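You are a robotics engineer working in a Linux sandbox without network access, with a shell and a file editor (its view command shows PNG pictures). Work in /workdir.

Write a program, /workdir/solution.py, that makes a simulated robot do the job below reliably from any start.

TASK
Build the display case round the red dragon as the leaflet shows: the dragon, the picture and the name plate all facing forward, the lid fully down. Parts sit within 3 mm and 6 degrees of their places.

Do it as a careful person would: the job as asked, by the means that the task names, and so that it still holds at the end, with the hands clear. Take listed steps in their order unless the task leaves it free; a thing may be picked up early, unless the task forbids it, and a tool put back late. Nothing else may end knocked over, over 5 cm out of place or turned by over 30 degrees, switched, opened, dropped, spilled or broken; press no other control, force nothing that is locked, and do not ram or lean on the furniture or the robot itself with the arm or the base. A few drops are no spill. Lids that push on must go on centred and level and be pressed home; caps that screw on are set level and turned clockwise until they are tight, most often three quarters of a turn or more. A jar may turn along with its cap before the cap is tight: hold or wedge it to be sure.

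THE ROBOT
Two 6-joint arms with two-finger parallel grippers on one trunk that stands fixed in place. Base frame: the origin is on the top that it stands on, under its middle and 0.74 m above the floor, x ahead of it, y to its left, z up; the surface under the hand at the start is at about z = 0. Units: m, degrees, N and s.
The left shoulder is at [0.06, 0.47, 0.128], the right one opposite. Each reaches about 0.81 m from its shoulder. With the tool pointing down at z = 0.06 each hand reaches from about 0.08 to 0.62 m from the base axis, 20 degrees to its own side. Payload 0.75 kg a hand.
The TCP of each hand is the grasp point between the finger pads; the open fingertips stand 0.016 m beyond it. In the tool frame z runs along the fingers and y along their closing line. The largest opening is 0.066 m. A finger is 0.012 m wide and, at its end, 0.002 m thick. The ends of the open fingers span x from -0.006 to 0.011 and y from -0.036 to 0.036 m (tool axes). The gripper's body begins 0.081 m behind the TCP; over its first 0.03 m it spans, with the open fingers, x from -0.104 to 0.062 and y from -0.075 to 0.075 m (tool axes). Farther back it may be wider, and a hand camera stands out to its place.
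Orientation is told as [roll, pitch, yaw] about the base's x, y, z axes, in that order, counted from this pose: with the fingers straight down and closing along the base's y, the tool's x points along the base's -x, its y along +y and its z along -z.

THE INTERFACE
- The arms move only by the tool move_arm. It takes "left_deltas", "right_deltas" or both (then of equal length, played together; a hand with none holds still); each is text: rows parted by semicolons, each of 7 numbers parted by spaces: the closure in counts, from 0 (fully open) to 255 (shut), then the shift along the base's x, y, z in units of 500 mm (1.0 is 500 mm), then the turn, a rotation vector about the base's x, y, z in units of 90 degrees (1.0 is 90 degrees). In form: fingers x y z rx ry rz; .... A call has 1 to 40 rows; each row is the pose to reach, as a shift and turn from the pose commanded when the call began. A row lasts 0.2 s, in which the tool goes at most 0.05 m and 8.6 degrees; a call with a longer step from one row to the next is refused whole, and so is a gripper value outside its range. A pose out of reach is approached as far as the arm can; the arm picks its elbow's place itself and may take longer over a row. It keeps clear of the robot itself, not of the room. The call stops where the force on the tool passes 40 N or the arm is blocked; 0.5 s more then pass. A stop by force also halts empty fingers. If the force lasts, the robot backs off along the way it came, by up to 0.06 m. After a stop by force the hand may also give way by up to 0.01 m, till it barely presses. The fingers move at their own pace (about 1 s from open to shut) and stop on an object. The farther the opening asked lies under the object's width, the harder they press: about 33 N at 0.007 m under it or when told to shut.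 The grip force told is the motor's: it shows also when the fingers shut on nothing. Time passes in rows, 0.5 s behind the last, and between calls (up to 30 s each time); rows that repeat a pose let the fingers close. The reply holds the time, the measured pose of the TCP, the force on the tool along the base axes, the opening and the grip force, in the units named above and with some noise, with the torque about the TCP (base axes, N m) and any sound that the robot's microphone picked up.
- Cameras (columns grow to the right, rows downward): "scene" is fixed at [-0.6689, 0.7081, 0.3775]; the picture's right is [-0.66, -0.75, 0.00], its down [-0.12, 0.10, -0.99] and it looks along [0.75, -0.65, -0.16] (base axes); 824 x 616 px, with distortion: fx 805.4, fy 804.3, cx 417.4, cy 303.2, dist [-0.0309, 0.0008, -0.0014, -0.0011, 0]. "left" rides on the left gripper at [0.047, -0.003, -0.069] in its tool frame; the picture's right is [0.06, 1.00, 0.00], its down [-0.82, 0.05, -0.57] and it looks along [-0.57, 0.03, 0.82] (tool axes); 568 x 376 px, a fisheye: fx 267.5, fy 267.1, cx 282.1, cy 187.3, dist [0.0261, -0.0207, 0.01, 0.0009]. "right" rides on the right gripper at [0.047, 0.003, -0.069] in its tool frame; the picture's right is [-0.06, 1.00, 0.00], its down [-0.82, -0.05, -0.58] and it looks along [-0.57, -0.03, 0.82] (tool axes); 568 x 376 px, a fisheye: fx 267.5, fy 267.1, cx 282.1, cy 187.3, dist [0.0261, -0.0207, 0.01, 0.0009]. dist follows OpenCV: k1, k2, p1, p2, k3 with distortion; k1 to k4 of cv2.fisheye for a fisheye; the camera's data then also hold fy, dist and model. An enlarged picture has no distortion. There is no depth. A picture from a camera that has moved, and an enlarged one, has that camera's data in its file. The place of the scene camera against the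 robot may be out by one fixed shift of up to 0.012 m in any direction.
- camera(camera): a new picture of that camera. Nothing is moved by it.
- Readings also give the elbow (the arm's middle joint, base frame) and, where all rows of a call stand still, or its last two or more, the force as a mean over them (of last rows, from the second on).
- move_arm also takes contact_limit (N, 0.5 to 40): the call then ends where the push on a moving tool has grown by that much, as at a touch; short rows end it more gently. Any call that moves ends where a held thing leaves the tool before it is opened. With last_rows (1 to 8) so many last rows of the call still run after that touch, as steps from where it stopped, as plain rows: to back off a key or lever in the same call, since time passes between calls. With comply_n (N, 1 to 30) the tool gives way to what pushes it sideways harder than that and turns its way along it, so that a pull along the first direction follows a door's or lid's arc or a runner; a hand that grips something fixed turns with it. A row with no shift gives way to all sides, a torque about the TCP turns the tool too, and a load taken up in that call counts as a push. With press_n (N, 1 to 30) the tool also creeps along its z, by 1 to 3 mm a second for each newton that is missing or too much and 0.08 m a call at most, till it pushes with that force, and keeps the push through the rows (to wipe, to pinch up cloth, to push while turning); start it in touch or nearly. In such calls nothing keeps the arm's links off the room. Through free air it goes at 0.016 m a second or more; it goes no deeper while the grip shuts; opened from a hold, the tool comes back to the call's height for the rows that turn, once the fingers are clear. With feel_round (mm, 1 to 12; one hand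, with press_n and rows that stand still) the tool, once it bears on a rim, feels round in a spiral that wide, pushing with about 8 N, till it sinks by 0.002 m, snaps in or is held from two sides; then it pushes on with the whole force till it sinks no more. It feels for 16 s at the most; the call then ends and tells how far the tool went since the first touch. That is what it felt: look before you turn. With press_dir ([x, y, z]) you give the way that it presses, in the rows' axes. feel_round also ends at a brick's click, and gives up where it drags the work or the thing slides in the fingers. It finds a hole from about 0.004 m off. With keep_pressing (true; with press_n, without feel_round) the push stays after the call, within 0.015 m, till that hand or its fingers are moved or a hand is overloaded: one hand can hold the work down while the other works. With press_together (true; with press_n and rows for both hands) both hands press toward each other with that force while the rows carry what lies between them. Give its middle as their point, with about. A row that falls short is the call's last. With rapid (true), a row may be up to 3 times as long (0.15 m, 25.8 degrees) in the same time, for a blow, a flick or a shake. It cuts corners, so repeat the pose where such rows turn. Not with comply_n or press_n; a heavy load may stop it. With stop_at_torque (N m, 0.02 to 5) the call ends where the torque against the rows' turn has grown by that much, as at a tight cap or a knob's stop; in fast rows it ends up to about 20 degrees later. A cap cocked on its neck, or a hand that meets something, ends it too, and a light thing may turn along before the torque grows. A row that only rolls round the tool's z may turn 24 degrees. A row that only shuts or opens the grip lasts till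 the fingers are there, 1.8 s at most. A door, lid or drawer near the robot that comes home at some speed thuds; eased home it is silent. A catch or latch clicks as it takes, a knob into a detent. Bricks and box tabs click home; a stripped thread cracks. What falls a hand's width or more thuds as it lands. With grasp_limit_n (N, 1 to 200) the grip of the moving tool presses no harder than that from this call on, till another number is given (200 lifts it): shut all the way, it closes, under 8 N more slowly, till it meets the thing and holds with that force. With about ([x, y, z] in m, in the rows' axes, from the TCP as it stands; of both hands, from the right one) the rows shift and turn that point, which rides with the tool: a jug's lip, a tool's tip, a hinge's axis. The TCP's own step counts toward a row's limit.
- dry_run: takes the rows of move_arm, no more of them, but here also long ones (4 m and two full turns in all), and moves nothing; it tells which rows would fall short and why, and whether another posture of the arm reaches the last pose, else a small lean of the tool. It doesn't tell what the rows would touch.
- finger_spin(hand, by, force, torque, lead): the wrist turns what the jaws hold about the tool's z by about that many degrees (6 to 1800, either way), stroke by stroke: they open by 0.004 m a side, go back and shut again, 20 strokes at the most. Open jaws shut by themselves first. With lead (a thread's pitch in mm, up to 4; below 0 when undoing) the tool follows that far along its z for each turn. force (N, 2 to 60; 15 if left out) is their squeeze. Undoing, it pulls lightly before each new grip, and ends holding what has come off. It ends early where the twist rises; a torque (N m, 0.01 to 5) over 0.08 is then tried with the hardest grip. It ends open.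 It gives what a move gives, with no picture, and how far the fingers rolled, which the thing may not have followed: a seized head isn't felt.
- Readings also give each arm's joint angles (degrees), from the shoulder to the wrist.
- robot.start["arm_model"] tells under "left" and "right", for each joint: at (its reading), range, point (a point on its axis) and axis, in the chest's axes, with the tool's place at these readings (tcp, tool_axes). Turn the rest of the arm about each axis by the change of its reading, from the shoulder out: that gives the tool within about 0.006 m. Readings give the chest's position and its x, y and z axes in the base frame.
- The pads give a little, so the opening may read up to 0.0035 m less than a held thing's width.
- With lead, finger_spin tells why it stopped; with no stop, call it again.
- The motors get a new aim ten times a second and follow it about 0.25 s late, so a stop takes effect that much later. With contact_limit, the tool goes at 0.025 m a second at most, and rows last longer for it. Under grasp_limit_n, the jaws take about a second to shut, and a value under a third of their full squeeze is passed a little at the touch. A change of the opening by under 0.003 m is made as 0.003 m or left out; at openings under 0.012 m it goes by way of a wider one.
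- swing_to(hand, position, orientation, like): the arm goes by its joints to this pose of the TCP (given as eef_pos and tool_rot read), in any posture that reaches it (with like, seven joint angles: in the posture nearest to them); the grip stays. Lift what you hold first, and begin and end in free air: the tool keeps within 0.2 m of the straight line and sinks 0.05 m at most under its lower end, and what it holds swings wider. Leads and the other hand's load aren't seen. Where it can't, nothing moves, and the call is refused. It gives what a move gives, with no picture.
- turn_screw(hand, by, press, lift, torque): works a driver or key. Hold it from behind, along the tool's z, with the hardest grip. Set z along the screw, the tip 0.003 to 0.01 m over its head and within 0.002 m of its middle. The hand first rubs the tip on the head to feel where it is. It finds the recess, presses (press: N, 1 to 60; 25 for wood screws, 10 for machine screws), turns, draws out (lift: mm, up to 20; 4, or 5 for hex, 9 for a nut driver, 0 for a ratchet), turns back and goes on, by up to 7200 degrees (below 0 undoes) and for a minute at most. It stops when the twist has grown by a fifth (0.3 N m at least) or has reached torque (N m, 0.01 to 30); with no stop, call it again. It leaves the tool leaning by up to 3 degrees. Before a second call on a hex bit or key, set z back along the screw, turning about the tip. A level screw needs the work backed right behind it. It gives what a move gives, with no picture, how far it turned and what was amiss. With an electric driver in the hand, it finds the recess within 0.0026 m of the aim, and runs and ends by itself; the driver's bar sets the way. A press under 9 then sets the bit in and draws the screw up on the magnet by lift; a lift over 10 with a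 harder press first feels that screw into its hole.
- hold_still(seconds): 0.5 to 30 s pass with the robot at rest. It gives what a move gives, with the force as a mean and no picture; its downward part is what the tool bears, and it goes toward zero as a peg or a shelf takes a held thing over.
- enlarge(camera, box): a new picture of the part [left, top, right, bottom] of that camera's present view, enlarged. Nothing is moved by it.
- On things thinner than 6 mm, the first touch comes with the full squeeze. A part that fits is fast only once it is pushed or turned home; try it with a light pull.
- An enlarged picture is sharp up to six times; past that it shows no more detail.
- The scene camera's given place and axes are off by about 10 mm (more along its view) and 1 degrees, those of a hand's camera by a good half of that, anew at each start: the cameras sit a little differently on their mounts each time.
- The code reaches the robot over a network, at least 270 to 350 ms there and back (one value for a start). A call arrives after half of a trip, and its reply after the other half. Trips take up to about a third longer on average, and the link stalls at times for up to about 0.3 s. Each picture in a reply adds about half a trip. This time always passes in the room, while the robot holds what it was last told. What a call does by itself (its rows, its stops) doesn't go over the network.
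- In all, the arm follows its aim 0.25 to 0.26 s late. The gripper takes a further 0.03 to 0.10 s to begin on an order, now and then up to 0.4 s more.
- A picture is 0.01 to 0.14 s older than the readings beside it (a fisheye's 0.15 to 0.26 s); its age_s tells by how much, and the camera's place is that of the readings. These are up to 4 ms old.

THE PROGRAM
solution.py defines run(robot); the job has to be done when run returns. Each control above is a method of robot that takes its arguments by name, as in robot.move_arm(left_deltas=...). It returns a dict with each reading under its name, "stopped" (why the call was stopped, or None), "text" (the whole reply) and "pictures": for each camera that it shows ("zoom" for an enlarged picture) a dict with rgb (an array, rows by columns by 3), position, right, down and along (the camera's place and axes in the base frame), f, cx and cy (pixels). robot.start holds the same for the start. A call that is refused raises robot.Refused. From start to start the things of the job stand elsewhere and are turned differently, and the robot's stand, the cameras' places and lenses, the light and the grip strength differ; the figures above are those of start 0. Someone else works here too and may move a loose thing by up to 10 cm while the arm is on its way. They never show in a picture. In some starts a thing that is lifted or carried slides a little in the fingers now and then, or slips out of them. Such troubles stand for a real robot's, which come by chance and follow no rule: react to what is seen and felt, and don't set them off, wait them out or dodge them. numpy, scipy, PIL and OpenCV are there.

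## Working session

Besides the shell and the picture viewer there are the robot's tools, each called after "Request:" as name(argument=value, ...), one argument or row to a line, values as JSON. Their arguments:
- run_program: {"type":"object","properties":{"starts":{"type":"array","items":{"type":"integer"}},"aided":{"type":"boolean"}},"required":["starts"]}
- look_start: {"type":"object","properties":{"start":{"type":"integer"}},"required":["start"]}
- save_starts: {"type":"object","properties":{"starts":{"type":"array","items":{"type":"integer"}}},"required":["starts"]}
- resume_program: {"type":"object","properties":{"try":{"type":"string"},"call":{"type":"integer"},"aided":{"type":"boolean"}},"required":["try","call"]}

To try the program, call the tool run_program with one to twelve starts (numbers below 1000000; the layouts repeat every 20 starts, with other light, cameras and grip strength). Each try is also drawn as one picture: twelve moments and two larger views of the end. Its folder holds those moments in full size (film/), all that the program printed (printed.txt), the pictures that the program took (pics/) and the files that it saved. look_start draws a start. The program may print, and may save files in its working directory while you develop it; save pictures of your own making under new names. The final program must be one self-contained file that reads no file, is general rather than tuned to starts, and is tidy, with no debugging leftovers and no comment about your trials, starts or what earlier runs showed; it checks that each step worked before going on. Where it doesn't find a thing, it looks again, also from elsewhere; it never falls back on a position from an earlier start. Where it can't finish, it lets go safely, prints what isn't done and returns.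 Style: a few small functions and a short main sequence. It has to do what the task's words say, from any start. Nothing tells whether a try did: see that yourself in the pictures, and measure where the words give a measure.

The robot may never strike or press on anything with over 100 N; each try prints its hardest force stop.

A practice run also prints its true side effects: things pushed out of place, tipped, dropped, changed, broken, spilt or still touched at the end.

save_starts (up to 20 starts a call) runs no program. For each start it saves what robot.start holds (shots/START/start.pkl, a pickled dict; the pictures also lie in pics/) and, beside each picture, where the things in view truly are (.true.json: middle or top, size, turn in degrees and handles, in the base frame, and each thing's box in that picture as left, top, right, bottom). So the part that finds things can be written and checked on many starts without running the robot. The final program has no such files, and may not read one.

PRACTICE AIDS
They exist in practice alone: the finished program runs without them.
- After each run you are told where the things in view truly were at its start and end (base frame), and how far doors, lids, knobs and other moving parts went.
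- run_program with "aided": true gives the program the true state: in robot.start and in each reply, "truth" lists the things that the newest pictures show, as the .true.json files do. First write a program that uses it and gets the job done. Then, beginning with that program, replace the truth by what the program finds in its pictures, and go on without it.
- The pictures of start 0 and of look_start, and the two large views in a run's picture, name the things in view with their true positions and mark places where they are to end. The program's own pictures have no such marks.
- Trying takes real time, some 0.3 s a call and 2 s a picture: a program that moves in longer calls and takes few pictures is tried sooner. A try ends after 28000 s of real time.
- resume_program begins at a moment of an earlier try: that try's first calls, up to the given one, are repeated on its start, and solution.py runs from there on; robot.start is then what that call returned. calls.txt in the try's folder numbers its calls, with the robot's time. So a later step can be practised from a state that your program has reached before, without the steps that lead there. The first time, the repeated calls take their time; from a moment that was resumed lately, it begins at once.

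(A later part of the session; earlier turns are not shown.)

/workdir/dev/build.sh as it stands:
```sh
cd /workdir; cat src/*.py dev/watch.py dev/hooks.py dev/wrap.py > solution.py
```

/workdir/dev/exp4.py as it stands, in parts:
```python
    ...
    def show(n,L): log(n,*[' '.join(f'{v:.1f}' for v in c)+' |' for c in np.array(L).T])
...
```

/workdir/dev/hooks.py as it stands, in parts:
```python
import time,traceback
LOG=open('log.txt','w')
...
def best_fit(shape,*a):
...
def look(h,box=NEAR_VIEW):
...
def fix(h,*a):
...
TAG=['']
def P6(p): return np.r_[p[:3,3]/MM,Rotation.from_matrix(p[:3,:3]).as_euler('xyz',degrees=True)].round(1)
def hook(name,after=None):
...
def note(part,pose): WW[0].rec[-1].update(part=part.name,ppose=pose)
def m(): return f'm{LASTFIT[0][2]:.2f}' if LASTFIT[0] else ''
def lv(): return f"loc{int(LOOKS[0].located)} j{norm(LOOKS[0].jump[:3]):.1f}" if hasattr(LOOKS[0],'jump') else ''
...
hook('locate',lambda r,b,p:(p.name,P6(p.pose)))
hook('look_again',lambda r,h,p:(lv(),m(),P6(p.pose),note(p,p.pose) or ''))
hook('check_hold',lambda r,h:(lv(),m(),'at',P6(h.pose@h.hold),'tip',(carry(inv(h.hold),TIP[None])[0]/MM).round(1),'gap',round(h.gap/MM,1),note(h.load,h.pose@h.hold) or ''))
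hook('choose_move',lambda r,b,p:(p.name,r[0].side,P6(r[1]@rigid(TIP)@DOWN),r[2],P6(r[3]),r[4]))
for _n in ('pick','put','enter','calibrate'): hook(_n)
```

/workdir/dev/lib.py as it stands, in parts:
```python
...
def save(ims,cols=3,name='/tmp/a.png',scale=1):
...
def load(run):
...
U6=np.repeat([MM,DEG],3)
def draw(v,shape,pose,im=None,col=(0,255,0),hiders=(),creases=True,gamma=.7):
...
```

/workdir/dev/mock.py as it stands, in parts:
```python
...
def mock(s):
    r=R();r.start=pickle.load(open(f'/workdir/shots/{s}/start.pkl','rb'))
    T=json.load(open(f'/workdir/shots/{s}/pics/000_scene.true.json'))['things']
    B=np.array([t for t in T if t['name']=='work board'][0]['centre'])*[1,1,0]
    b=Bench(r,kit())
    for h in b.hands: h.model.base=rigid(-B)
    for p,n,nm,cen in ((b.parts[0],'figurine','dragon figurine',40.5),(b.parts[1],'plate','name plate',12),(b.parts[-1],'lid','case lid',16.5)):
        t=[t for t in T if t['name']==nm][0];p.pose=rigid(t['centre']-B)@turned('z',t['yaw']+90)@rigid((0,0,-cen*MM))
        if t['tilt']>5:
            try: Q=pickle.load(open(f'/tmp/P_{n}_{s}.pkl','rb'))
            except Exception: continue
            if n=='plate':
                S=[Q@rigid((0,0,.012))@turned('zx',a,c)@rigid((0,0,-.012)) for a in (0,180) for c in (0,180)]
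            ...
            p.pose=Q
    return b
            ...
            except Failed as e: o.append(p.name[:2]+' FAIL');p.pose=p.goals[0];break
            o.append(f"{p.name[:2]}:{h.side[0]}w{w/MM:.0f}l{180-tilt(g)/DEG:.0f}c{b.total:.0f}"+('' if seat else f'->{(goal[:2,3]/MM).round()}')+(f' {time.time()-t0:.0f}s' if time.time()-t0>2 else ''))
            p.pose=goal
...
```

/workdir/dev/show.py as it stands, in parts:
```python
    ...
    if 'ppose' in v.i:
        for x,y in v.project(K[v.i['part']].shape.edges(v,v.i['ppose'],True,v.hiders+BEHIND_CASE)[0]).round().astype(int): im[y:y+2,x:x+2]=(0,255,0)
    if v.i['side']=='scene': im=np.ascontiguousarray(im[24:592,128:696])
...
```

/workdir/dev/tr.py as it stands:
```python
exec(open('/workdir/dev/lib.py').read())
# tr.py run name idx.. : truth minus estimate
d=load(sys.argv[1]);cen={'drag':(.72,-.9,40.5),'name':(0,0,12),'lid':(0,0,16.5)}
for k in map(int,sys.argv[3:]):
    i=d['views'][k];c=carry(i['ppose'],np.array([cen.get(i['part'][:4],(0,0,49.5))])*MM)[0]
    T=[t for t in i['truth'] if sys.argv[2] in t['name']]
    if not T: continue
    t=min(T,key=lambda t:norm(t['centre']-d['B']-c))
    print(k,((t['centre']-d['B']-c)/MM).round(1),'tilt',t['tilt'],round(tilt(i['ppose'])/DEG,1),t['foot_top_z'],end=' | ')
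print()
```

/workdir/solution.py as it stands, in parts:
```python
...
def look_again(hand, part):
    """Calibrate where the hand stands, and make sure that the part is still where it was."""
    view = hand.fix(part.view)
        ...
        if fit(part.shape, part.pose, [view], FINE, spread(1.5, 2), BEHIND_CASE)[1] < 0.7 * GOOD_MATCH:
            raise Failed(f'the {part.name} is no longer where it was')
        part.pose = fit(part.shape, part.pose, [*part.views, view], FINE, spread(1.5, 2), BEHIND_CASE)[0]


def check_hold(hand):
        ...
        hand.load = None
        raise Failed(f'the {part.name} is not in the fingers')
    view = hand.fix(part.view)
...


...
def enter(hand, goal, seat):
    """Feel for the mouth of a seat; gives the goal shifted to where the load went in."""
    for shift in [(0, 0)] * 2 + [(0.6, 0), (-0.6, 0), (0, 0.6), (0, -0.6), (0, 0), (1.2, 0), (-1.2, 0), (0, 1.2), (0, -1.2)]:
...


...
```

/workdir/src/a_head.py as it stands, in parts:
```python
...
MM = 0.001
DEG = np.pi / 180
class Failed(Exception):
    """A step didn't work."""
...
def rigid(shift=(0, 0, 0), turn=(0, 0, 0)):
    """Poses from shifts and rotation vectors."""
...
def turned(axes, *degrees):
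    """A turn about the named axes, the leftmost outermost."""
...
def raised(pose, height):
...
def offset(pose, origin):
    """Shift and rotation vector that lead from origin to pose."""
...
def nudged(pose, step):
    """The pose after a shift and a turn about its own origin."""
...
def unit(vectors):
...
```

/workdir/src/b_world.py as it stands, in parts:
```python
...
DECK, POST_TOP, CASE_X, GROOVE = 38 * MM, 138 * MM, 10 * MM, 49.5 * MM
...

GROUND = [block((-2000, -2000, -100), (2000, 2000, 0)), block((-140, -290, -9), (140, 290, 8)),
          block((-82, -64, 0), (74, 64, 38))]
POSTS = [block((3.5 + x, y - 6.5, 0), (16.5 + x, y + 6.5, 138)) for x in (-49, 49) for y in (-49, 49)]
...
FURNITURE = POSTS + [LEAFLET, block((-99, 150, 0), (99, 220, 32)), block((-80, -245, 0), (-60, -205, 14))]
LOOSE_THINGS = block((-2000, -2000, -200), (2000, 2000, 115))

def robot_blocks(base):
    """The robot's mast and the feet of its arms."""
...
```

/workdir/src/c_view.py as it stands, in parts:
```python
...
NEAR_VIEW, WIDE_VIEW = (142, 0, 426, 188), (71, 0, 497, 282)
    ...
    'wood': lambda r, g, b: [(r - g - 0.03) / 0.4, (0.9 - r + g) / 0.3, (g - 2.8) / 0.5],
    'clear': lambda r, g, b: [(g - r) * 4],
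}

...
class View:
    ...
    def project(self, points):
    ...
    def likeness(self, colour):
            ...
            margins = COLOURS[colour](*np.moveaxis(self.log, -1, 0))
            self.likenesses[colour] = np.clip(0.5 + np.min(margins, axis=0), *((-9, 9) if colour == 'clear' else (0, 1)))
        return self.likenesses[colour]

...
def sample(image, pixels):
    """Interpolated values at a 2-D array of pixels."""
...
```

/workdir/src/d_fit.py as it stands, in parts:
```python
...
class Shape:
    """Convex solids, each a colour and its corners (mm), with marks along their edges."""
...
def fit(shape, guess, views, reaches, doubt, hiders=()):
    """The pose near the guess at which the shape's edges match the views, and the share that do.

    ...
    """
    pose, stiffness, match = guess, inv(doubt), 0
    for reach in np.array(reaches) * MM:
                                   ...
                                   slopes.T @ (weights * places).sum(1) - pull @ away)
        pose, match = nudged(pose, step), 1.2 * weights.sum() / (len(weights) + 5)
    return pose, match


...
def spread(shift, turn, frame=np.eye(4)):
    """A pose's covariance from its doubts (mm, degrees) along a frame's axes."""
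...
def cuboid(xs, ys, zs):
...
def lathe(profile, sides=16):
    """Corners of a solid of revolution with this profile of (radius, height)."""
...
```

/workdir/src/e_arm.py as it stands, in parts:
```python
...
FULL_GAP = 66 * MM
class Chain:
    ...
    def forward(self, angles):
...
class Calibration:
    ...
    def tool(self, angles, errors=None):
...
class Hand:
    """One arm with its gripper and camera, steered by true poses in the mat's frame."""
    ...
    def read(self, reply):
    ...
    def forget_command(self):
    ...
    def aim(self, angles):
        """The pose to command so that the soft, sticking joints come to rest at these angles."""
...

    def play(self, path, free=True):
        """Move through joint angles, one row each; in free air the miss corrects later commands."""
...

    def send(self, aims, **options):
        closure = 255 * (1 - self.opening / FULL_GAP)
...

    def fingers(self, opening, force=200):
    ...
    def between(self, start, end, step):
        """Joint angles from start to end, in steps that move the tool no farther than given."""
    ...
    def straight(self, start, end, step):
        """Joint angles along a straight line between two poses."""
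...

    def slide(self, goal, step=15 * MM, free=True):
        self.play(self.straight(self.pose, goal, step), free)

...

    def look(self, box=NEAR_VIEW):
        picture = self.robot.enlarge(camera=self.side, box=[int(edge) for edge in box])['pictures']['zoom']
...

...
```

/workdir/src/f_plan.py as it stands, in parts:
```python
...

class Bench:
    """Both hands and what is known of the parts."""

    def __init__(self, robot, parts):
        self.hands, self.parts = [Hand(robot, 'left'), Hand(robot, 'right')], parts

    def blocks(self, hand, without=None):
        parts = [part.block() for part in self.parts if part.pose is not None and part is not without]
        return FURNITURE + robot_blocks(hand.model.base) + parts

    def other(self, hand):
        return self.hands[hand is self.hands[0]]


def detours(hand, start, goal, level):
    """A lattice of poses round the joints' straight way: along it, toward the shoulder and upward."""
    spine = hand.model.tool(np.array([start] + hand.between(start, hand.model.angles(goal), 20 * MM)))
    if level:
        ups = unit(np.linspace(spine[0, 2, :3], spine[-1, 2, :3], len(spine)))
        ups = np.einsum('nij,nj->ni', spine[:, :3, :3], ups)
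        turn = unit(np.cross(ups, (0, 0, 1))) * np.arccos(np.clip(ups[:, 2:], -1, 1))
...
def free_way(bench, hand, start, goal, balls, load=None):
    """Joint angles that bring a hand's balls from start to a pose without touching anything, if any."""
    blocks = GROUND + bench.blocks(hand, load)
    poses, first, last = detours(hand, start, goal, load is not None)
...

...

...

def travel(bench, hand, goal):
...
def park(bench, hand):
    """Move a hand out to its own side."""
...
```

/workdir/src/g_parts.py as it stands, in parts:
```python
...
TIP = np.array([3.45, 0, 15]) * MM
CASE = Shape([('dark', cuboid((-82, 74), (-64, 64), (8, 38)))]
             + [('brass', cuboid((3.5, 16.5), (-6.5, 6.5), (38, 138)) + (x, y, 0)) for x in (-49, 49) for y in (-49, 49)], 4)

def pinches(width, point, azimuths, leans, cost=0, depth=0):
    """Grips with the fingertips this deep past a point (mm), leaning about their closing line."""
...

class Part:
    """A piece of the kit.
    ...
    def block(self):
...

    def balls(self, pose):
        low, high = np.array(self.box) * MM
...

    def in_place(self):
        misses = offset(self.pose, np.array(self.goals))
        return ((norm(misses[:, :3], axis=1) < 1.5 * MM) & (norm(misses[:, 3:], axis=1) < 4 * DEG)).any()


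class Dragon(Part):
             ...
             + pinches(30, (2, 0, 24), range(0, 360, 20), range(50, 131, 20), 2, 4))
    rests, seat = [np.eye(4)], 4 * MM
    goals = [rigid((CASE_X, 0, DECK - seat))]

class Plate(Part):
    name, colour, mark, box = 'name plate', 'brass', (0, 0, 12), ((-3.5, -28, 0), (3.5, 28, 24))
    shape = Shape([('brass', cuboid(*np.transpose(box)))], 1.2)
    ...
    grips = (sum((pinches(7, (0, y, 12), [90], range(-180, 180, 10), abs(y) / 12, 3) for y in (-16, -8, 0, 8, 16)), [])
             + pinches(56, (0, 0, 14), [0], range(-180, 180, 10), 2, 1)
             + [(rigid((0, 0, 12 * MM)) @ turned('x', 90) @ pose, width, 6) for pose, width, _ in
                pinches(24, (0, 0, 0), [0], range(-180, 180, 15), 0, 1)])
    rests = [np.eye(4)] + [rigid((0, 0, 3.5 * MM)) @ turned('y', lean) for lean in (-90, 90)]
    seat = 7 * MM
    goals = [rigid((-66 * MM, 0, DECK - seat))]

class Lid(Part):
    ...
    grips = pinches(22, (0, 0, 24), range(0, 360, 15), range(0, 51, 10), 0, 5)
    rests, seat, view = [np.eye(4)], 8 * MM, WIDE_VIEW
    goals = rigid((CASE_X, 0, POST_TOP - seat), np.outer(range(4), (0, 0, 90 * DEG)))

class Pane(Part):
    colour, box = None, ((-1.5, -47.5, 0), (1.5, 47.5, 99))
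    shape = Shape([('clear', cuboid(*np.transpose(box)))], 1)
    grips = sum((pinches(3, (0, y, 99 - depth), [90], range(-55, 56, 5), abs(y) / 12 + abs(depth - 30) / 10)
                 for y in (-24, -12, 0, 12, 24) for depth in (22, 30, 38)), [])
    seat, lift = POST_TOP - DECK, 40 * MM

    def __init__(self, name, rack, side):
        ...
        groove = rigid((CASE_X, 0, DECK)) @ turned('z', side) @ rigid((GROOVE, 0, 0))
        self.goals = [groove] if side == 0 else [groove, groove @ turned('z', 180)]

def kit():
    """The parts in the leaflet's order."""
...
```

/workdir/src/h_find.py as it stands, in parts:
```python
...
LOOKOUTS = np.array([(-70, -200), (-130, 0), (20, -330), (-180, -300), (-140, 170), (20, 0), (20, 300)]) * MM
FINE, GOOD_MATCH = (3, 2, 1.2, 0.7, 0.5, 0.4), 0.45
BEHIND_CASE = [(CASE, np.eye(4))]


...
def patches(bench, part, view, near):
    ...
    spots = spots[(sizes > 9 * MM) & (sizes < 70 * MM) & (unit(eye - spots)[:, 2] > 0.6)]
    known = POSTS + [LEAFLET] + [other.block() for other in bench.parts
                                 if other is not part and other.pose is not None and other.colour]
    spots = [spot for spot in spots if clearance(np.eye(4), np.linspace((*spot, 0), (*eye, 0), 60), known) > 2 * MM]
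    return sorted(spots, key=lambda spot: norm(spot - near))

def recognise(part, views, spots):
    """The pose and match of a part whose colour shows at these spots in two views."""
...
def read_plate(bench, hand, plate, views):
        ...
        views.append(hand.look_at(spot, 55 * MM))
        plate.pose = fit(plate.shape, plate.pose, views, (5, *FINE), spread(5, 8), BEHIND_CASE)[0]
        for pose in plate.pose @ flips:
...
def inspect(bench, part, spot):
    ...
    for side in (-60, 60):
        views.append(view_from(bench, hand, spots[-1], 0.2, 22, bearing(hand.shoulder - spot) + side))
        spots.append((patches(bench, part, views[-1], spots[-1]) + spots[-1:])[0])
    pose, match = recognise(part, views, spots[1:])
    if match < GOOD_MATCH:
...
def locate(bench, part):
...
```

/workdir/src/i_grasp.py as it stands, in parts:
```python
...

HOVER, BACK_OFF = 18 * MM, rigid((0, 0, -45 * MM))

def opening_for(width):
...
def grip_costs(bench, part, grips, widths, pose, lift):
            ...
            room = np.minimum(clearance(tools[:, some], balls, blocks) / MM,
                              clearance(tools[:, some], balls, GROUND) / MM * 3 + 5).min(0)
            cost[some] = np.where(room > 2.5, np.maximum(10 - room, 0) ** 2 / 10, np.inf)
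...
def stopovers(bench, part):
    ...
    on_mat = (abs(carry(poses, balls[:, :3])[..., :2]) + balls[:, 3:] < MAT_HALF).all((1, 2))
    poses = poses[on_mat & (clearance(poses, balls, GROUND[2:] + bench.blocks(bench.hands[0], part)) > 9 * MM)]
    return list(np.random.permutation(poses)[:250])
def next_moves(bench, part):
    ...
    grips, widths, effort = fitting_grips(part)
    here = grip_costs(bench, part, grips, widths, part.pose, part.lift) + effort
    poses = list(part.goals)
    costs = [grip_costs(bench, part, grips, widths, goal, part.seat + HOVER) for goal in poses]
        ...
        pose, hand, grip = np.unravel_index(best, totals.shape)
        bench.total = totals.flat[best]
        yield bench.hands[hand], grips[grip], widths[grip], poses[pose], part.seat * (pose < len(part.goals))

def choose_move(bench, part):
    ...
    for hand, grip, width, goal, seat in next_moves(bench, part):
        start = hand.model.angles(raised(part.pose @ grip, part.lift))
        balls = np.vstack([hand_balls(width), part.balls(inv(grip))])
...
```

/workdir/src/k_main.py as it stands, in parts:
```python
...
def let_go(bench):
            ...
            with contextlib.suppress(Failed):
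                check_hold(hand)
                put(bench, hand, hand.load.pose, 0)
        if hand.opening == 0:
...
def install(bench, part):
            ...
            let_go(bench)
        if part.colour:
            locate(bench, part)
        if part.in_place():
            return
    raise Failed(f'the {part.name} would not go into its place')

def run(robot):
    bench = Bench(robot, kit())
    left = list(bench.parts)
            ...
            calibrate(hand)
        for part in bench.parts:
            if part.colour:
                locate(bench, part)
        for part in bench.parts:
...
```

```bash
cd /workdir && cat runs/018_start12/log.txt
```

```text
settle 0.9 -0.2 0.4 | 0.1 -0.4 -0.1 | -0.0 -0.6 0.1 |
repeat -0.1 -0.5 -0.2 0.0 -0.3 0.3 0.1 0.2 -0.3 -0.2 -0.5 -1.1 | 0.2 0.5 0.4 0.3 0.8 -0.3 -0.1 0.3 -0.2 0.4 0.5 0.7 | 0.2 0.3 0.1 -0.0 -0.1 0.5 0.1 -0.2 0.3 0.6 0.2 0.7 |
still -1.1 -1.1 -1.1 -1.1 | 0.7 0.7 0.7 0.7 | 0.7 0.7 0.6 0.6 |
steps 0.2 0.3 0.2 0.3 0.1 0.1 0.4 0.3 0.4 0.4 | 0.1 0.1 -0.0 -0.2 -0.2 -0.2 -0.4 -0.5 0.3 -0.2 | -0.4 0.4 0.4 0.4 0.3 0.3 -0.1 0.2 0.3 0.4 |
steps -0.4 -0.5 -0.5 -0.7 -0.3 -0.3 -0.5 -0.3 -0.6 -0.5 | -0.3 0.5 0.2 -0.1 0.3 0.1 0.2 -0.1 -0.2 -0.6 | 0.3 -0.5 -0.3 -0.3 0.4 -0.0 0.1 0.2 0.1 0.1 |
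ramp0+1 -0.2 -0.1 0.0 0.8 0.9 0.8 1.9 2.0 3.0 3.1 | -0.4 0.5 0.6 0.1 -0.1 0.3 0.3 0.5 0.3 0.9 | -0.5 0.4 0.1 -0.2 0.6 0.6 0.7 0.8 0.7 0.6 |
ramp0-1 -0.4 -0.5 -0.5 -1.0 -1.5 -2.2 -2.4 -2.8 -3.3 -3.3 | 0.1 -0.1 -0.2 -1.0 -0.6 -0.5 -0.3 -0.2 0.3 0.1 | -0.4 -0.3 0.3 -0.6 0.3 0.6 -0.3 -0.0 0.2 0.5 |
ramp1+1 0.1 0.2 0.3 0.5 0.6 0.7 0.8 0.7 1.0 1.3 | -1.1 -0.0 -0.1 0.8 0.3 1.3 1.2 1.2 2.1 2.2 | 0.6 0.7 -0.3 0.7 0.2 0.6 0.8 0.5 0.6 0.7 |
ramp1-1 -0.4 -0.8 -0.5 -0.6 -0.8 -1.1 -0.9 -1.0 -1.0 -1.3 | -1.2 -1.1 -1.3 -1.6 -1.9 -2.4 -2.8 -3.2 -2.8 -3.6 | 0.5 0.4 0.8 1.0 0.4 -0.5 -0.3 -0.4 -0.2 -1.2 |
servo -0.6 0.5 -0.2 -0.5 0.4 0.1 0.4 0.3 -0.1 -0.9 0.0 0.2 | -0.5 0.2 -0.1 -0.3 0.3 -0.2 0.1 0.2 -0.3 0.4 -0.0 -0.5 | -0.0 -0.0 -0.0 -0.7 0.7 0.7 -0.6 0.3 0.4 0.3 -0.7 -0.2 |
servo -0.6 0.5 -0.3 -0.4 0.4 0.0 0.1 0.0 -0.1 -0.4 -0.2 -0.2 | 0.7 -0.3 -0.4 -0.0 0.1 0.5 -0.1 -0.3 -0.6 -0.8 -0.2 1.3 | -0.8 -0.0 -0.2 -0.2 0.2 0.2 -1.3 0.5 0.8 -0.9 0.4 0.9 |
```

```bash
cd /workdir
cat > /tmp/r.py <<'E'
exec(open('/workdir/dev/lib.py').read())
def rect(v,cx,cy,z,hx,hy,res):
    x,y=np.mgrid[cx+hx:cx-hx:-res,cy+hy:cy-hy:-res]*MM
    im=sample(v.rgb,v.project(np.stack([x,y,np.full_like(x,z*MM)],-1)))
    im=(255*(im/im.max())**.6).astype(np.uint8)
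    for k in range(0,2*hx,2): im[int(k/res),:4 if (cx+hx-k)%10 else 12]=(0,255,0)
    for k in range(0,2*hy,2): im[:4 if (cy+hy-k)%10 else 12,int(k/res)]=(0,255,0)
    return im
A=load('017_start5')['V'];B=load('017_start11')['V'];C=load('017_start0')['V']
ims=[np.vstack([rect(v,-66,0,38,10,34,.125) for v in (A[14],A[15],B[140])]),rect(A[14],10,0,38,30,30,.125),np.vstack([np.hstack([rect(v,x,y,138,12,12,.1) for v,x,y in r]) for r in (((A[14],60,50),(A[14],-40,-50)),((A[15],-40,-50),(A[14],60,-50)))])]
save(ims,3)
E
rm -f /tmp/a.png; python3 /tmp/r.py
```

```text
(no output)
```

View /tmp/a.png

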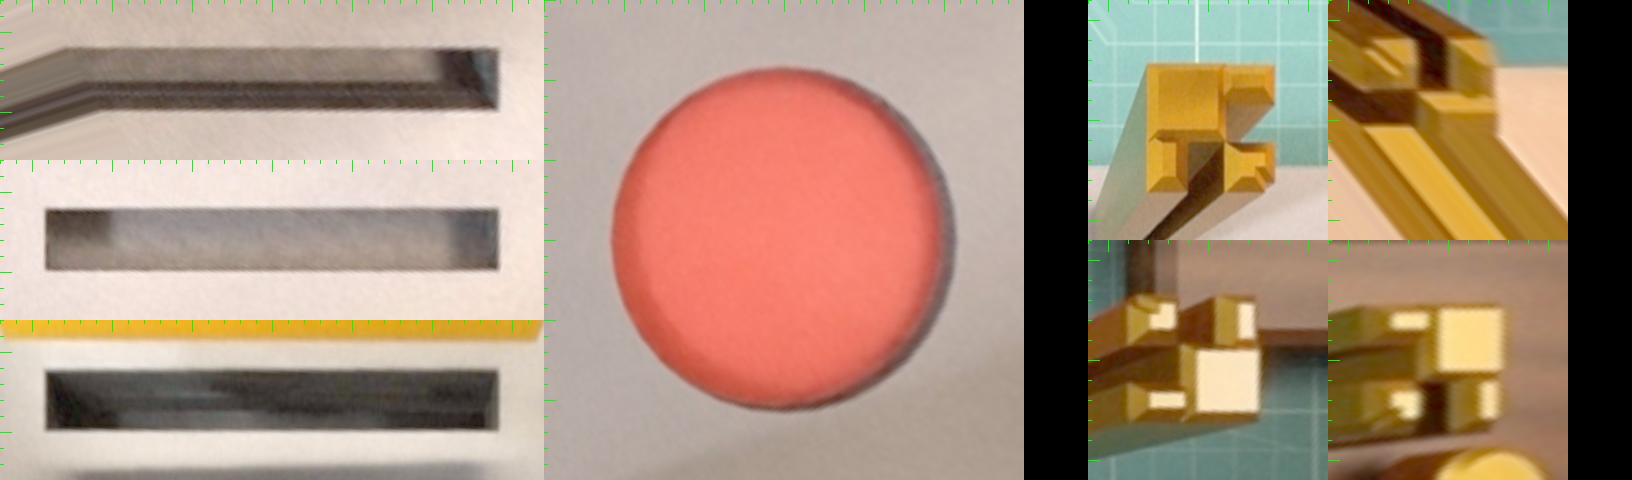

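```bash
cd /workdir && python3 - <<'E'
def sub(f,*pairs):
    s=open(f).read()
    for a,b in zip(pairs[::2],pairs[1::2]):
        assert a in s,(f,a)
        s=s.replace(a,b)
    open(f,'w').write(s)
sub('src/d_fit.py','''        pose, match = nudged(pose, step), 1.2 * weights.sum() / (len(weights) + 5)
    return pose, match
''','''        pose = nudged(pose, step)
    hits = (np.minimum(3 * strengths, 1) * np.exp(-0.5 * ((places - (slopes @ step)[:, None]) / (0.25 * MM)) ** 2)).max(1)
    return pose, hits.sum() / (len(hits) + 8)
''','pose, stiffness, match = guess, inv(doubt), 0','pose, stiffness = guess, inv(doubt)')
sub('src/c_view.py',"    'clear': lambda r, g, b: [(g - r) * 4],\n","    'grey': lambda r, g, b: [(0.2 - abs(g - r)) / 0.3],\n","np.clip(0.5 + np.min(margins, axis=0), *((-9, 9) if colour == 'clear' else (0, 1)))","np.clip(0.5 + np.min(margins, axis=0), 0, 1)")
E
cat > dev/sub.py <<'E'
def sub(f,*pairs):
    s=open(f).read()
    for a,b in zip(pairs[::2],pairs[1::2]):
        assert a in s,(f,a)
        s=s.replace(a,b)
    open(f,'w').write(s)
def span(f,a,b,new):
    s=open(f).read();i=s.index(a);j=s.index(b,i) if b else len(s);open(f,'w').write(s[:i]+new+s[j:])
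E
cat > /tmp/r.py <<'E'
exec(open('/workdir/dev/lib.py').read())
def mk(ch=0,px=6.5):
  return Shape([('grey', cuboid((-82, 74), (-64, 64), (8, 38))),('red',lathe([(21.4,38),(21.4,38.02)],48)+(10,0,0)),('dark',cuboid((-69.8,-62.2),(-28.3,28.3),(38,38.02)))]
             + [('brass', cuboid((3.5, 16.5), (-6.5, 6.5), (38, 138)) + (x, y, 0)) for x in (-49, 49) for y in (-49, 49)], 3)
C=mk();K={p.name:p for p in kit()};ims=[]
for run in ('017_start0','017_start2','017_start9','017_start11'):
    V=load(run)['V'];o={}
    for k in range(len(V)):
        i=V.l[k]
        if i['tag']=='check_hold' and 'ppose' in i and norm(i['ppose'][:2,3])<.075:
            v=V[k];hid=[(K[i['part']].shape,i['ppose'])]+[(K[n].shape,K[n].goals[0]) for n in list(K)[:min(3,list(K).index(i['part']))]]
            P,m=fit(C,np.eye(4),[v],(1.2,1.2,.7,.5,.4),spread((1,1,.01),(.01,.01,1)),hid)
            o.setdefault(i['part'][-4:],[]).append(np.r_[(offset(P,np.eye(4))/U6)[[0,1,5]],m])
            if run=='017_start2' and len(o[i['part'][-4:]])==1 and i['part'] in('dragon','name plate','lid'): ims.append(draw(v,C,P,hiders=hid))
    print(run,*[f'{n}{np.mean(a,0)}±{np.std(a,0)[:2].max():.2f}' for n,a in o.items()])
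save(ims)
E
rm -f /tmp/a.png; python3 /tmp/r.py
```

```text
017_start0 agon[ 0.31  0.15 -0.07  0.64]±0.12 late[-0.07  0.37  0.07  0.64]±0.07 drop[0.04 0.03 0.14 0.6 ]±0.09 pane[-0.28  0.01 -0.2   0.57]±0.57 lid[0. 0. 0. 0.]±0.00
017_start2 agon[ 0.3   0.15 -0.05  0.65]±0.11 late[-0.02  0.19  0.03  0.62]±0.15 drop[ 0.47  0.29 -0.11  0.62]±0.07 pane[-0.35  0.14 -0.07  0.55]±0.32 lid[0. 0. 0. 0.]±0.00
017_start9 agon[0.18 0.11 0.01 0.68]±0.14 late[0.02 0.19 0.01 0.63]±0.12 drop[ 0.33  0.18 -0.06  0.62]±0.06 pane[-0.29  0.05 -0.16  0.56]±0.43 lid[0. 0. 0. 0.]±0.00
017_start11 agon[ 0.11  0.15 -0.08  0.69]±0.19 late[-0.   -0.04  0.02  0.63]±0.07 drop[0.09 0.06 0.11 0.56]±0.06 pane[-0.14  0.02 -0.19  0.57]±0.53 lid[0. 0. 0. 0.]±0.00
```

View /tmp/a.png

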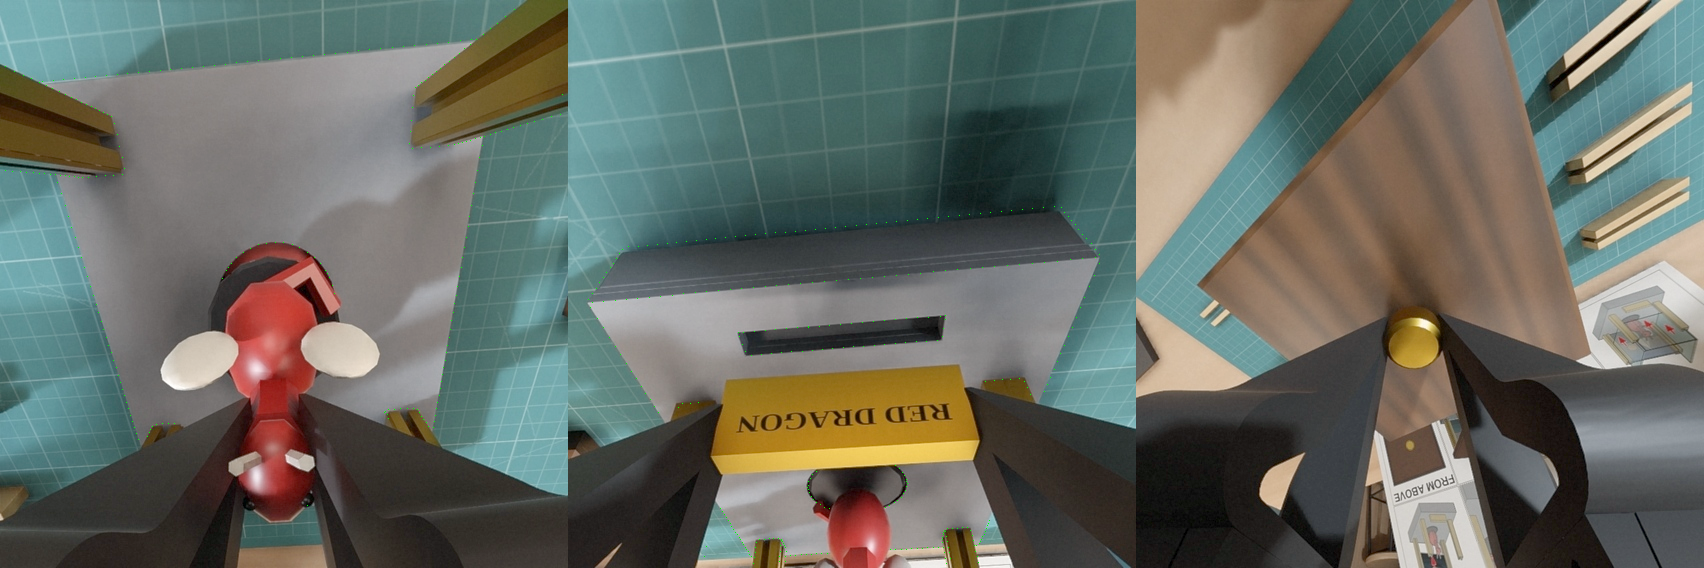

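```bash
cd /workdir && python3 - <<'E'
exec(open('dev/sub.py').read())
span('src/b_world.py','GROUND =','LOOSE_THINGS','''GROUND = [block((-2000, -2000, -100), (2000, 2000, 0)), block((-140, -290, -9), (140, 290, 8))]
LEAFLET = block((0, -300, -20), (150, 300, 310), rigid((0.155, 0, 0)) @ turned('y', 25))
RACKS = [block((-99, 150, 0), (99, 220, 32)), block((-80, -245, 0), (-60, -205, 14))]
''')
span('src/e_arm.py','    def play(self','    def send(','''    def correct(self, angles, gain):
        """Let a share of the miss at these angles correct later commands."""
        self.command = nudged(self.command, gain * offset(self.chain.forward(self.angles), self.chain.forward(angles)))

    def play(self, path):
        """Move through joint angles, one row each."""
        aims = []
        for before, angles in zip([self.angles, *path], path):
            self.drift = np.clip(self.drift + (angles - before) / (0.05 * DEG), -1, 1)
            aims.append(self.aim(angles))
        for first in range(0, len(aims), 40):
            self.send(np.array(aims[first:first + 40]))
        if norm(offset(self.pose, self.model.tool(path[-1]))[:3]) > 12 * MM:
            self.forget_command()
            raise Failed(f'the {self.side} arm fell short')

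''')
span('src/e_arm.py','    def slide(self','    def look(self','''    def slide(self, goal):
        self.play(self.straight(self.pose, goal, 8 * MM))

    def approach(self, start, goal):
        """Go from a start close by to a goal with every joint moving one way, so that its friction is known."""
        path, first = self.straight(start, goal, 4 * MM), self.model.angles(start)
        wound_up = first + np.sign(first - path[-1]) * 0.25 * DEG
        self.play([*self.between(self.angles, wound_up, 15 * MM), wound_up, first, *path])

    def settle(self, start, goal):
        """Approach a goal in free air until the hand gets there."""
        for _ in range(3):
            self.approach(start, goal)
            close = norm(offset(self.pose, goal)[:3]) < 1.5 * MM
            self.correct(self.model.angles(goal), 0.6 if close else 1)
            if close:
                return

    def creep(self, goal):
        """Carry on downward; gives the height by which the hand is held up."""
        angles = self.model.angles(goal)
        self.send(self.aim(angles)[None])
        lag = offset(self.pose, goal)[2]
        if lag < 1 * MM:
            self.correct(angles, np.array([0.35, 0.35, 0, 0.35, 0.35, 0.35]))
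        return lag

''')
span('src/f_plan.py','class Bench:','    def other(','''class Bench:
    """Both hands and what is known of the plinth and the parts."""

    def __init__(self, robot, plinth, parts):
        self.hands, self.plinth, self.parts = [Hand(robot, 'left'), Hand(robot, 'right')], plinth, parts

    def known(self, *without):
        return [thing for thing in (self.plinth, *self.parts) if thing.pose is not None and thing not in without]

    def ground(self):
        return GROUND + ([] if self.plinth.pose is None else [block(*self.plinth.box, self.plinth.pose)])

    def blocks(self, hand, without=None):
        """What stands on the ground."""
        return sum((thing.blocks() for thing in self.known(without)), [LEAFLET, *RACKS, *robot_blocks(hand.model.base)])

    def hiders(self, *without):
        return [(thing.shape, thing.pose) for thing in self.known(*without) if thing.colour]

''')
sub('src/f_plan.py','blocks = GROUND + bench.blocks','blocks = bench.ground() + bench.blocks')
span('src/g_parts.py','CASE = Shape','def pinches','''SIGHT = unit(TIP - (0.047, 0, -0.069))


''')
span('src/g_parts.py','class Part:','    def balls(','''def rings(*radii):
    """Shifts (mm) to try at a seat's mouth, from its middle outward."""
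    return [(0, 0)] * 3 + [(radius * np.cos(angle), radius * np.sin(angle))
                           for k, radius in enumerate(radii) for angle in (np.array([0, 180, 90, 270]) + 45 * k) * DEG]


class Plinth:
    name, colour, mark, box = 'plinth', 'red', (10, 0, 36), ((-82, -64, 8), (74, 64, 38))
    posts = [((3.5 + x, y - 6.5, 38), (16.5 + x, y + 6.5, 138)) for x in (-49, 49) for y in (-49, 49)]
    shape = Shape([('grey', cuboid(*np.transpose(box))), ('red', lathe([(21.4, 38), (21.4, 38.02)], 48) + (10, 0, 0)),
                   ('dark', cuboid((-69.8, -62.2), (-28.3, 28.3), (38, 38.02)))]
                  + [('brass', cuboid(*np.transpose(post))) for post in posts], 3)
    stances = [turned('z', yaw) for yaw in range(-60, 61, 8)]
    pose, distance = np.eye(4), 0.26

    def blocks(self):
        return [block(*post, self.pose) for post in self.posts]


class Part:
    """A piece of the kit.

    It is found by its colour, whose middle lies at its mark, and by its shape in one of its stances.
    It has grips, rests on which it can be set down, and places on the plinth, into which it goes by its seat.
    """
    pose, views, view, distance = None, [], NEAR_VIEW, 0.2
    rests, stand, search = [np.eye(4)], 0, rings(0.4, 0.6, 0.9, 1.3)

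    def blocks(self):
        return [block(*self.box, self.pose)]

''')
sub('src/g_parts.py','''    def in_place(self):
        misses = offset(self.pose, np.array(self.goals))
        return ((norm(misses[:, :3], axis=1) < 1.5 * MM) & (norm(misses[:, 3:], axis=1) < 4 * DEG)).any()
''','''    def sits_on(self, plinth):
        misses = offset(self.pose, plinth.pose @ self.places)
        return ((norm(misses[:, :3], axis=1) < 1.8 * MM) & (norm(misses[:, 3:], axis=1) < 4 * DEG)).any()
''','''    rests, seat = [np.eye(4)], 4 * MM
    goals =''','''    seat = 4 * MM
    places =''','    goals = [rigid((-66','    places = [rigid((-66','''    rests, seat, view = [np.eye(4)], 8 * MM, WIDE_VIEW
    goals =''','''    seat, view, search = 8 * MM, WIDE_VIEW, rings(0.8, 1.3, 2)
    places =''','self.goals = [groove]','self.places = [groove]',"    shape = Shape([('clear', cuboid(*np.transpose(box)))], 1)\n",'',
'    seat, lift = POST_TOP - DECK, 40 * MM\n','''    rests, stand, seat = [], 24 * MM, POST_TOP - DECK
    search = rings(1.2, 2.2)[1:] + [(0, side * y) for y in (3, 4.5, 6) for side in (1, -1)]
''',"             + pinches(56, (0, 0, 14), [0], range(-180, 180, 10), 2, 1)\n","             + sum((pinches(56, (0, 0, z), [0], range(-180, 180, 10), z / 4 - 2, 1) for z in (11.5, 14.5)), [])\n",
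"    rests = [np.eye(4)] + [rigid","""    # The camera should see a face of the held plate.
    grips = [(pose, width, cost + 4 * (abs(pose[0, :3] @ SIGHT) < 0.3)) for pose, width, cost in grips]
    rests = [np.eye(4)] + [rigid""")
sub('src/h_find.py','BEHIND_CASE = [(CASE, np.eye(4))]\n','','''    known = POSTS + [LEAFLET] + [other.block() for other in bench.parts
                                 if other is not part and other.pose is not None and other.colour]
''','''    known = sum((thing.blocks() for thing in bench.known(part) if thing.colour), [LEAFLET])
''','def recognise(part, views, spots)','def recognise(part, views, spots, hiders)','spread(5, 8), BEHIND_CASE','spread(5, 8), bench.hiders(plate)','BEHIND_CASE','hiders','recognise(part, views, spots[1:])','recognise(part, views, spots[1:], bench.hiders(part))','spots[-1], 0.2, 22','spots[-1], part.distance, 22',
'0.5, 0.4), 0.45','0.5, 0.4), 0.5')
sub('src/i_grasp.py','18 * MM, rigid','24 * MM, rigid','balls, GROUND)','balls, bench.ground())','GROUND[2:]','bench.ground()[2:]','part.pose, part.lift)','part.pose, part.stand + HOVER)','pose, part.lift)','pose, HOVER)','grip, part.lift)','grip, part.stand + HOVER)','list(part.goals)','list(bench.plinth.pose @ part.places)','part.goals','part.places','        bench.total = totals.flat[best]\n','')
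sub('src/k_main.py','''                check_hold(hand)
                put(bench, hand, hand.load.pose, 0)''','''                check_hold(bench, hand)
                put(bench, hand, hand.load.pose, hand.load.stand)''','''        if part.colour:
            locate(bench, part)
        if part.in_place():''','''        if part.colour:
            locate(bench, part)
        if not isinstance(part, Lid):
            locate(bench, bench.plinth)
        if part.sits_on(bench.plinth):''','Bench(robot, kit())','Bench(robot, Plinth(), kit())','''        for part in bench.parts:
            if part.colour:
                locate(bench, part)''','''        for thing in (bench.plinth, *bench.parts):
            if thing.colour:
                locate(bench, thing)''')
sub('dev/hooks.py',"lambda r,h,p:(lv()","lambda r,b,h,p:(lv()","lambda r,h:(lv()","lambda r,b,h:(lv()","for _n in ('pick',","hook('lower',lambda r,h,aim,*a:('h',round(r/MM,1),'miss',(offset(h.pose@h.hold,aim)/U6).round(1)[[0,1,3,4,5]]))\nhook('track_plinth',lambda r,b,*a:(m(),P6(b.plinth.pose)[[0,1,5]]))\nfor _n in ('pick',","import time,","import warnings;warnings.simplefilter('ignore',UserWarning)\nimport time,")
sub('dev/show.py','+BEHIND_CASE','+([] if v.i["part"]=="plinth" else [(Plinth.shape,np.eye(4))])','for p in kit()}','for p in kit()+[Plinth()]};Pane.shape=Shape([("dark",cuboid(*np.transpose(Pane.box)))],1)')
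sub('dev/mock.py','Bench(r,kit())','Bench(r,Plinth(),kit())','p.goals','p.places','c{b.total:.0f}','')
E
cat > src/j_handle.py <<'E'
# ---------------------------------------------------------------- picking and placing

CLOSE = FINE[2:]


def look_again(bench, hand, part):
    """Calibrate where the hand stands, and make sure that the part is still where it was."""
    view, hiders = hand.fix(part.view), bench.hiders(part)
    if part.colour:
        if fit(part.shape, part.pose, [view], FINE, spread(1.5, 2), hiders)[1] < 0.7 * GOOD_MATCH:
            raise Failed(f'the {part.name} is no longer where it was')
        part.pose = fit(part.shape, part.pose, [*part.views, view], FINE, spread(1.5, 2), hiders)[0]


def check_hold(bench, hand):
    """Calibrate where the hand stands, and see whether its load has slid or swung in the fingers."""
    part = hand.load
    if hand.gap < 0.8 * MM:
        hand.load = None
        raise Failed(f'the {part.name} is not in the fingers')
    view = hand.fix(part.view)
    if part.colour:
        tips, held = hand.pose @ rigid(TIP), hand.pose @ hand.hold
        known = [spread((3, 0.3, 3), (1, 5, 1), hand.pose), bench.hiders(part)]
        fits = [fit(part.shape, held, [view], reaches, *known) for reaches in (CLOSE, FINE)]
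        guesses = [raised(tips @ turned('y', swing) @ inv(tips) @ held, -slip * MM)
                   for slip in (0, 3.5, 7, 10.5, 14) for swing in (-12, 0, 12)]
        fits += [best_fit(part.shape, guesses, [view], reaches, *known) for reaches in (CLOSE[:1] + CLOSE, FINE)]
        pose, match = max(fits, key=lambda found: found[1] - 0.01 * norm(offset(found[0], held)[:3]) / MM)
        if match < 0.8 * GOOD_MATCH:
            raise Failed(f'the {part.name} sits askew in the fingers')
        hand.hold = inv(hand.pose) @ pose
    return view


def pick(bench, hand, part, grip, width):
    park(bench, bench.other(hand))
    hand.opening = opening_for(width)
    travel(bench, hand, part.pose @ grip @ BACK_OFF)
    look_again(bench, hand, part)
    near = grip @ rigid((0, 0, -25 * MM))
    hand.settle(part.pose @ grip @ BACK_OFF, part.pose @ near)
    look_again(bench, hand, part)
    hand.approach(part.pose @ near, part.pose @ grip)
    look_again(bench, hand, part)
    hand.fingers(0)
    # The fingers centre the part and square it to themselves; the rest of the miss stays.
    tips = rigid(TIP)
    miss = offset(inv(hand.pose) @ part.pose @ grip @ tips, tips) * (1, 0, 1, 0, 1, 0)
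    hand.load, hand.hold = part, nudged(tips, miss) @ inv(grip @ tips)
    hand.slide(raised(hand.pose, part.stand + HOVER))
    check_hold(bench, hand)


def track_plinth(bench, hand, view):
    """Refit the plinth beside the held part, in one picture; gives the move since it was last seen."""
    plinth, before = bench.plinth, bench.plinth.pose
    hiders = [(hand.load.shape, hand.pose @ hand.hold), *bench.hiders(plinth, hand.load)]
    pose, match = fit(plinth.shape, before, [view], CLOSE[:1] + CLOSE, spread((1, 1, 0.01), (0.01, 0.01, 1)), hiders)
    if match > GOOD_MATCH:
        plinth.pose = pose
    return plinth.pose @ inv(before)


def lower(hand, aim, top, bottom, step):
    """Lower the load step by step until it bears on something; gives its height above the aim."""
    for height in np.linspace(top, bottom, int(abs(top - bottom) / step) + 2)[1:]:
        if hand.creep(raised(aim, height) @ inv(hand.hold)) > 3.2 * MM:
            break
    return offset(hand.pose @ hand.hold, aim)[2]


def enter(bench, hand, goal, seat):
    """Feel for the mouth of a seat; gives the goal shifted to where the load went in."""
    part = hand.load
    top = seat + (8 * MM if part.colour else HOVER)
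    for shift in part.search:
        shift = rigid(np.array([*shift, 0]) * MM)
        hand.approach(*(raised(goal @ shift, height) @ inv(hand.hold) for height in (top + 8 * MM, top)))
        view = check_hold(bench, hand)
        if part.colour:
            goal = track_plinth(bench, hand, view) @ goal
        height = lower(hand, goal @ shift, top, seat - 8 * MM, 2.7 * MM)
        if height < max(seat - 4.5 * MM, 1.3 * MM):
            return goal @ shift
        top = height + 8 * MM
    raise Failed(f'the {part.name} does not go in')


def put(bench, hand, goal, seat):
    part = hand.load
    travel(bench, hand, raised(goal, seat + HOVER) @ inv(hand.hold))
    check_hold(bench, hand)
    hand.settle(*(raised(goal, seat + HOVER + rise) @ inv(hand.hold) for rise in (6 * MM, -4 * MM)))
    if seat:
        goal = enter(bench, hand, goal, seat)
    else:
        check_hold(bench, hand)
    if seat > 2 * HOVER:
        hand.play(hand.straight(*(raised(goal, height) @ inv(hand.hold) for height in (seat - 8 * MM, HOVER)), 6 * MM))
    lower(hand, goal, offset(hand.pose @ hand.hold, goal)[2], -4 * MM, 4 * MM)
    part.pose = goal
    release(hand)


def release(hand):
    part, hand.load = hand.load, None
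    hand.fingers(min(hand.gap + 12 * MM, FULL_GAP))
    hand.slide(hand.pose @ BACK_OFF)


E
sed -i 's/    part, hand.load = hand.load, None/    hand.load = None/' src/j_handle.py
python3 - <<'E'
exec(open('/workdir/dev/sub.py').read())
sub('/workdir/dev/hooks.py',"def m(): ","_max=max\ndef max(*a,**k):\n    r=_max(*a,**k)\n    if TAG[-1]=='check_hold' and isinstance(r,tuple) and isinstance(a[0],list): LASTFIT[0]=(None,*r)\n    return r\ndef m(): ")
E
sh dev/build.sh; python3 dev/mock.py 7
```

```text
Traceback (most recent call last):
  File "/workdir/dev/mock.py", line 26, in <module>
    try: h,g,w,goal,seat=choose_move(b,p)
                         ~~~~~~~~~~~^^^^^
  File "/workdir/src/i_grasp.py", line 67, in choose_move
    for hand, grip, width, goal, seat in next_moves(bench, part):
                                         ~~~~~~~~~~^^^^^^^^^^^^^
  File "/workdir/src/i_grasp.py", line 48, in next_moves
    grips, widths, effort = fitting_grips(part)
                            ~~~~~~~~~~~~~^^^^^^
  File "/workdir/src/i_grasp.py", line 17, in fitting_grips
    return map(np.array, zip(*(grip for grip in part.grips if room(*grip[:2]) > 1 * MM)))
                         ~~~^^^^^^^^^^^^^^^^^^^^^^^^^^^^^^^^^^^^^^^^^^^^^^^^^^^^^^^^^^^^
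  File "/workdir/src/i_grasp.py", line 17, in <genexpr>
    return map(np.array, zip(*(grip for grip in part.grips if room(*grip[:2]) > 1 * MM)))
                                                              ~~~~^^^^^^^^^^^
  File "/workdir/src/i_grasp.py", line 15, in room
    return min(((centres @ hull.equations.T).max(1) - balls[:, 3]).min() for hull in part.shape.hulls)
                                                                                     ^^^^^^^^^^
AttributeError: 'Pane' object has no attribute 'shape'
```

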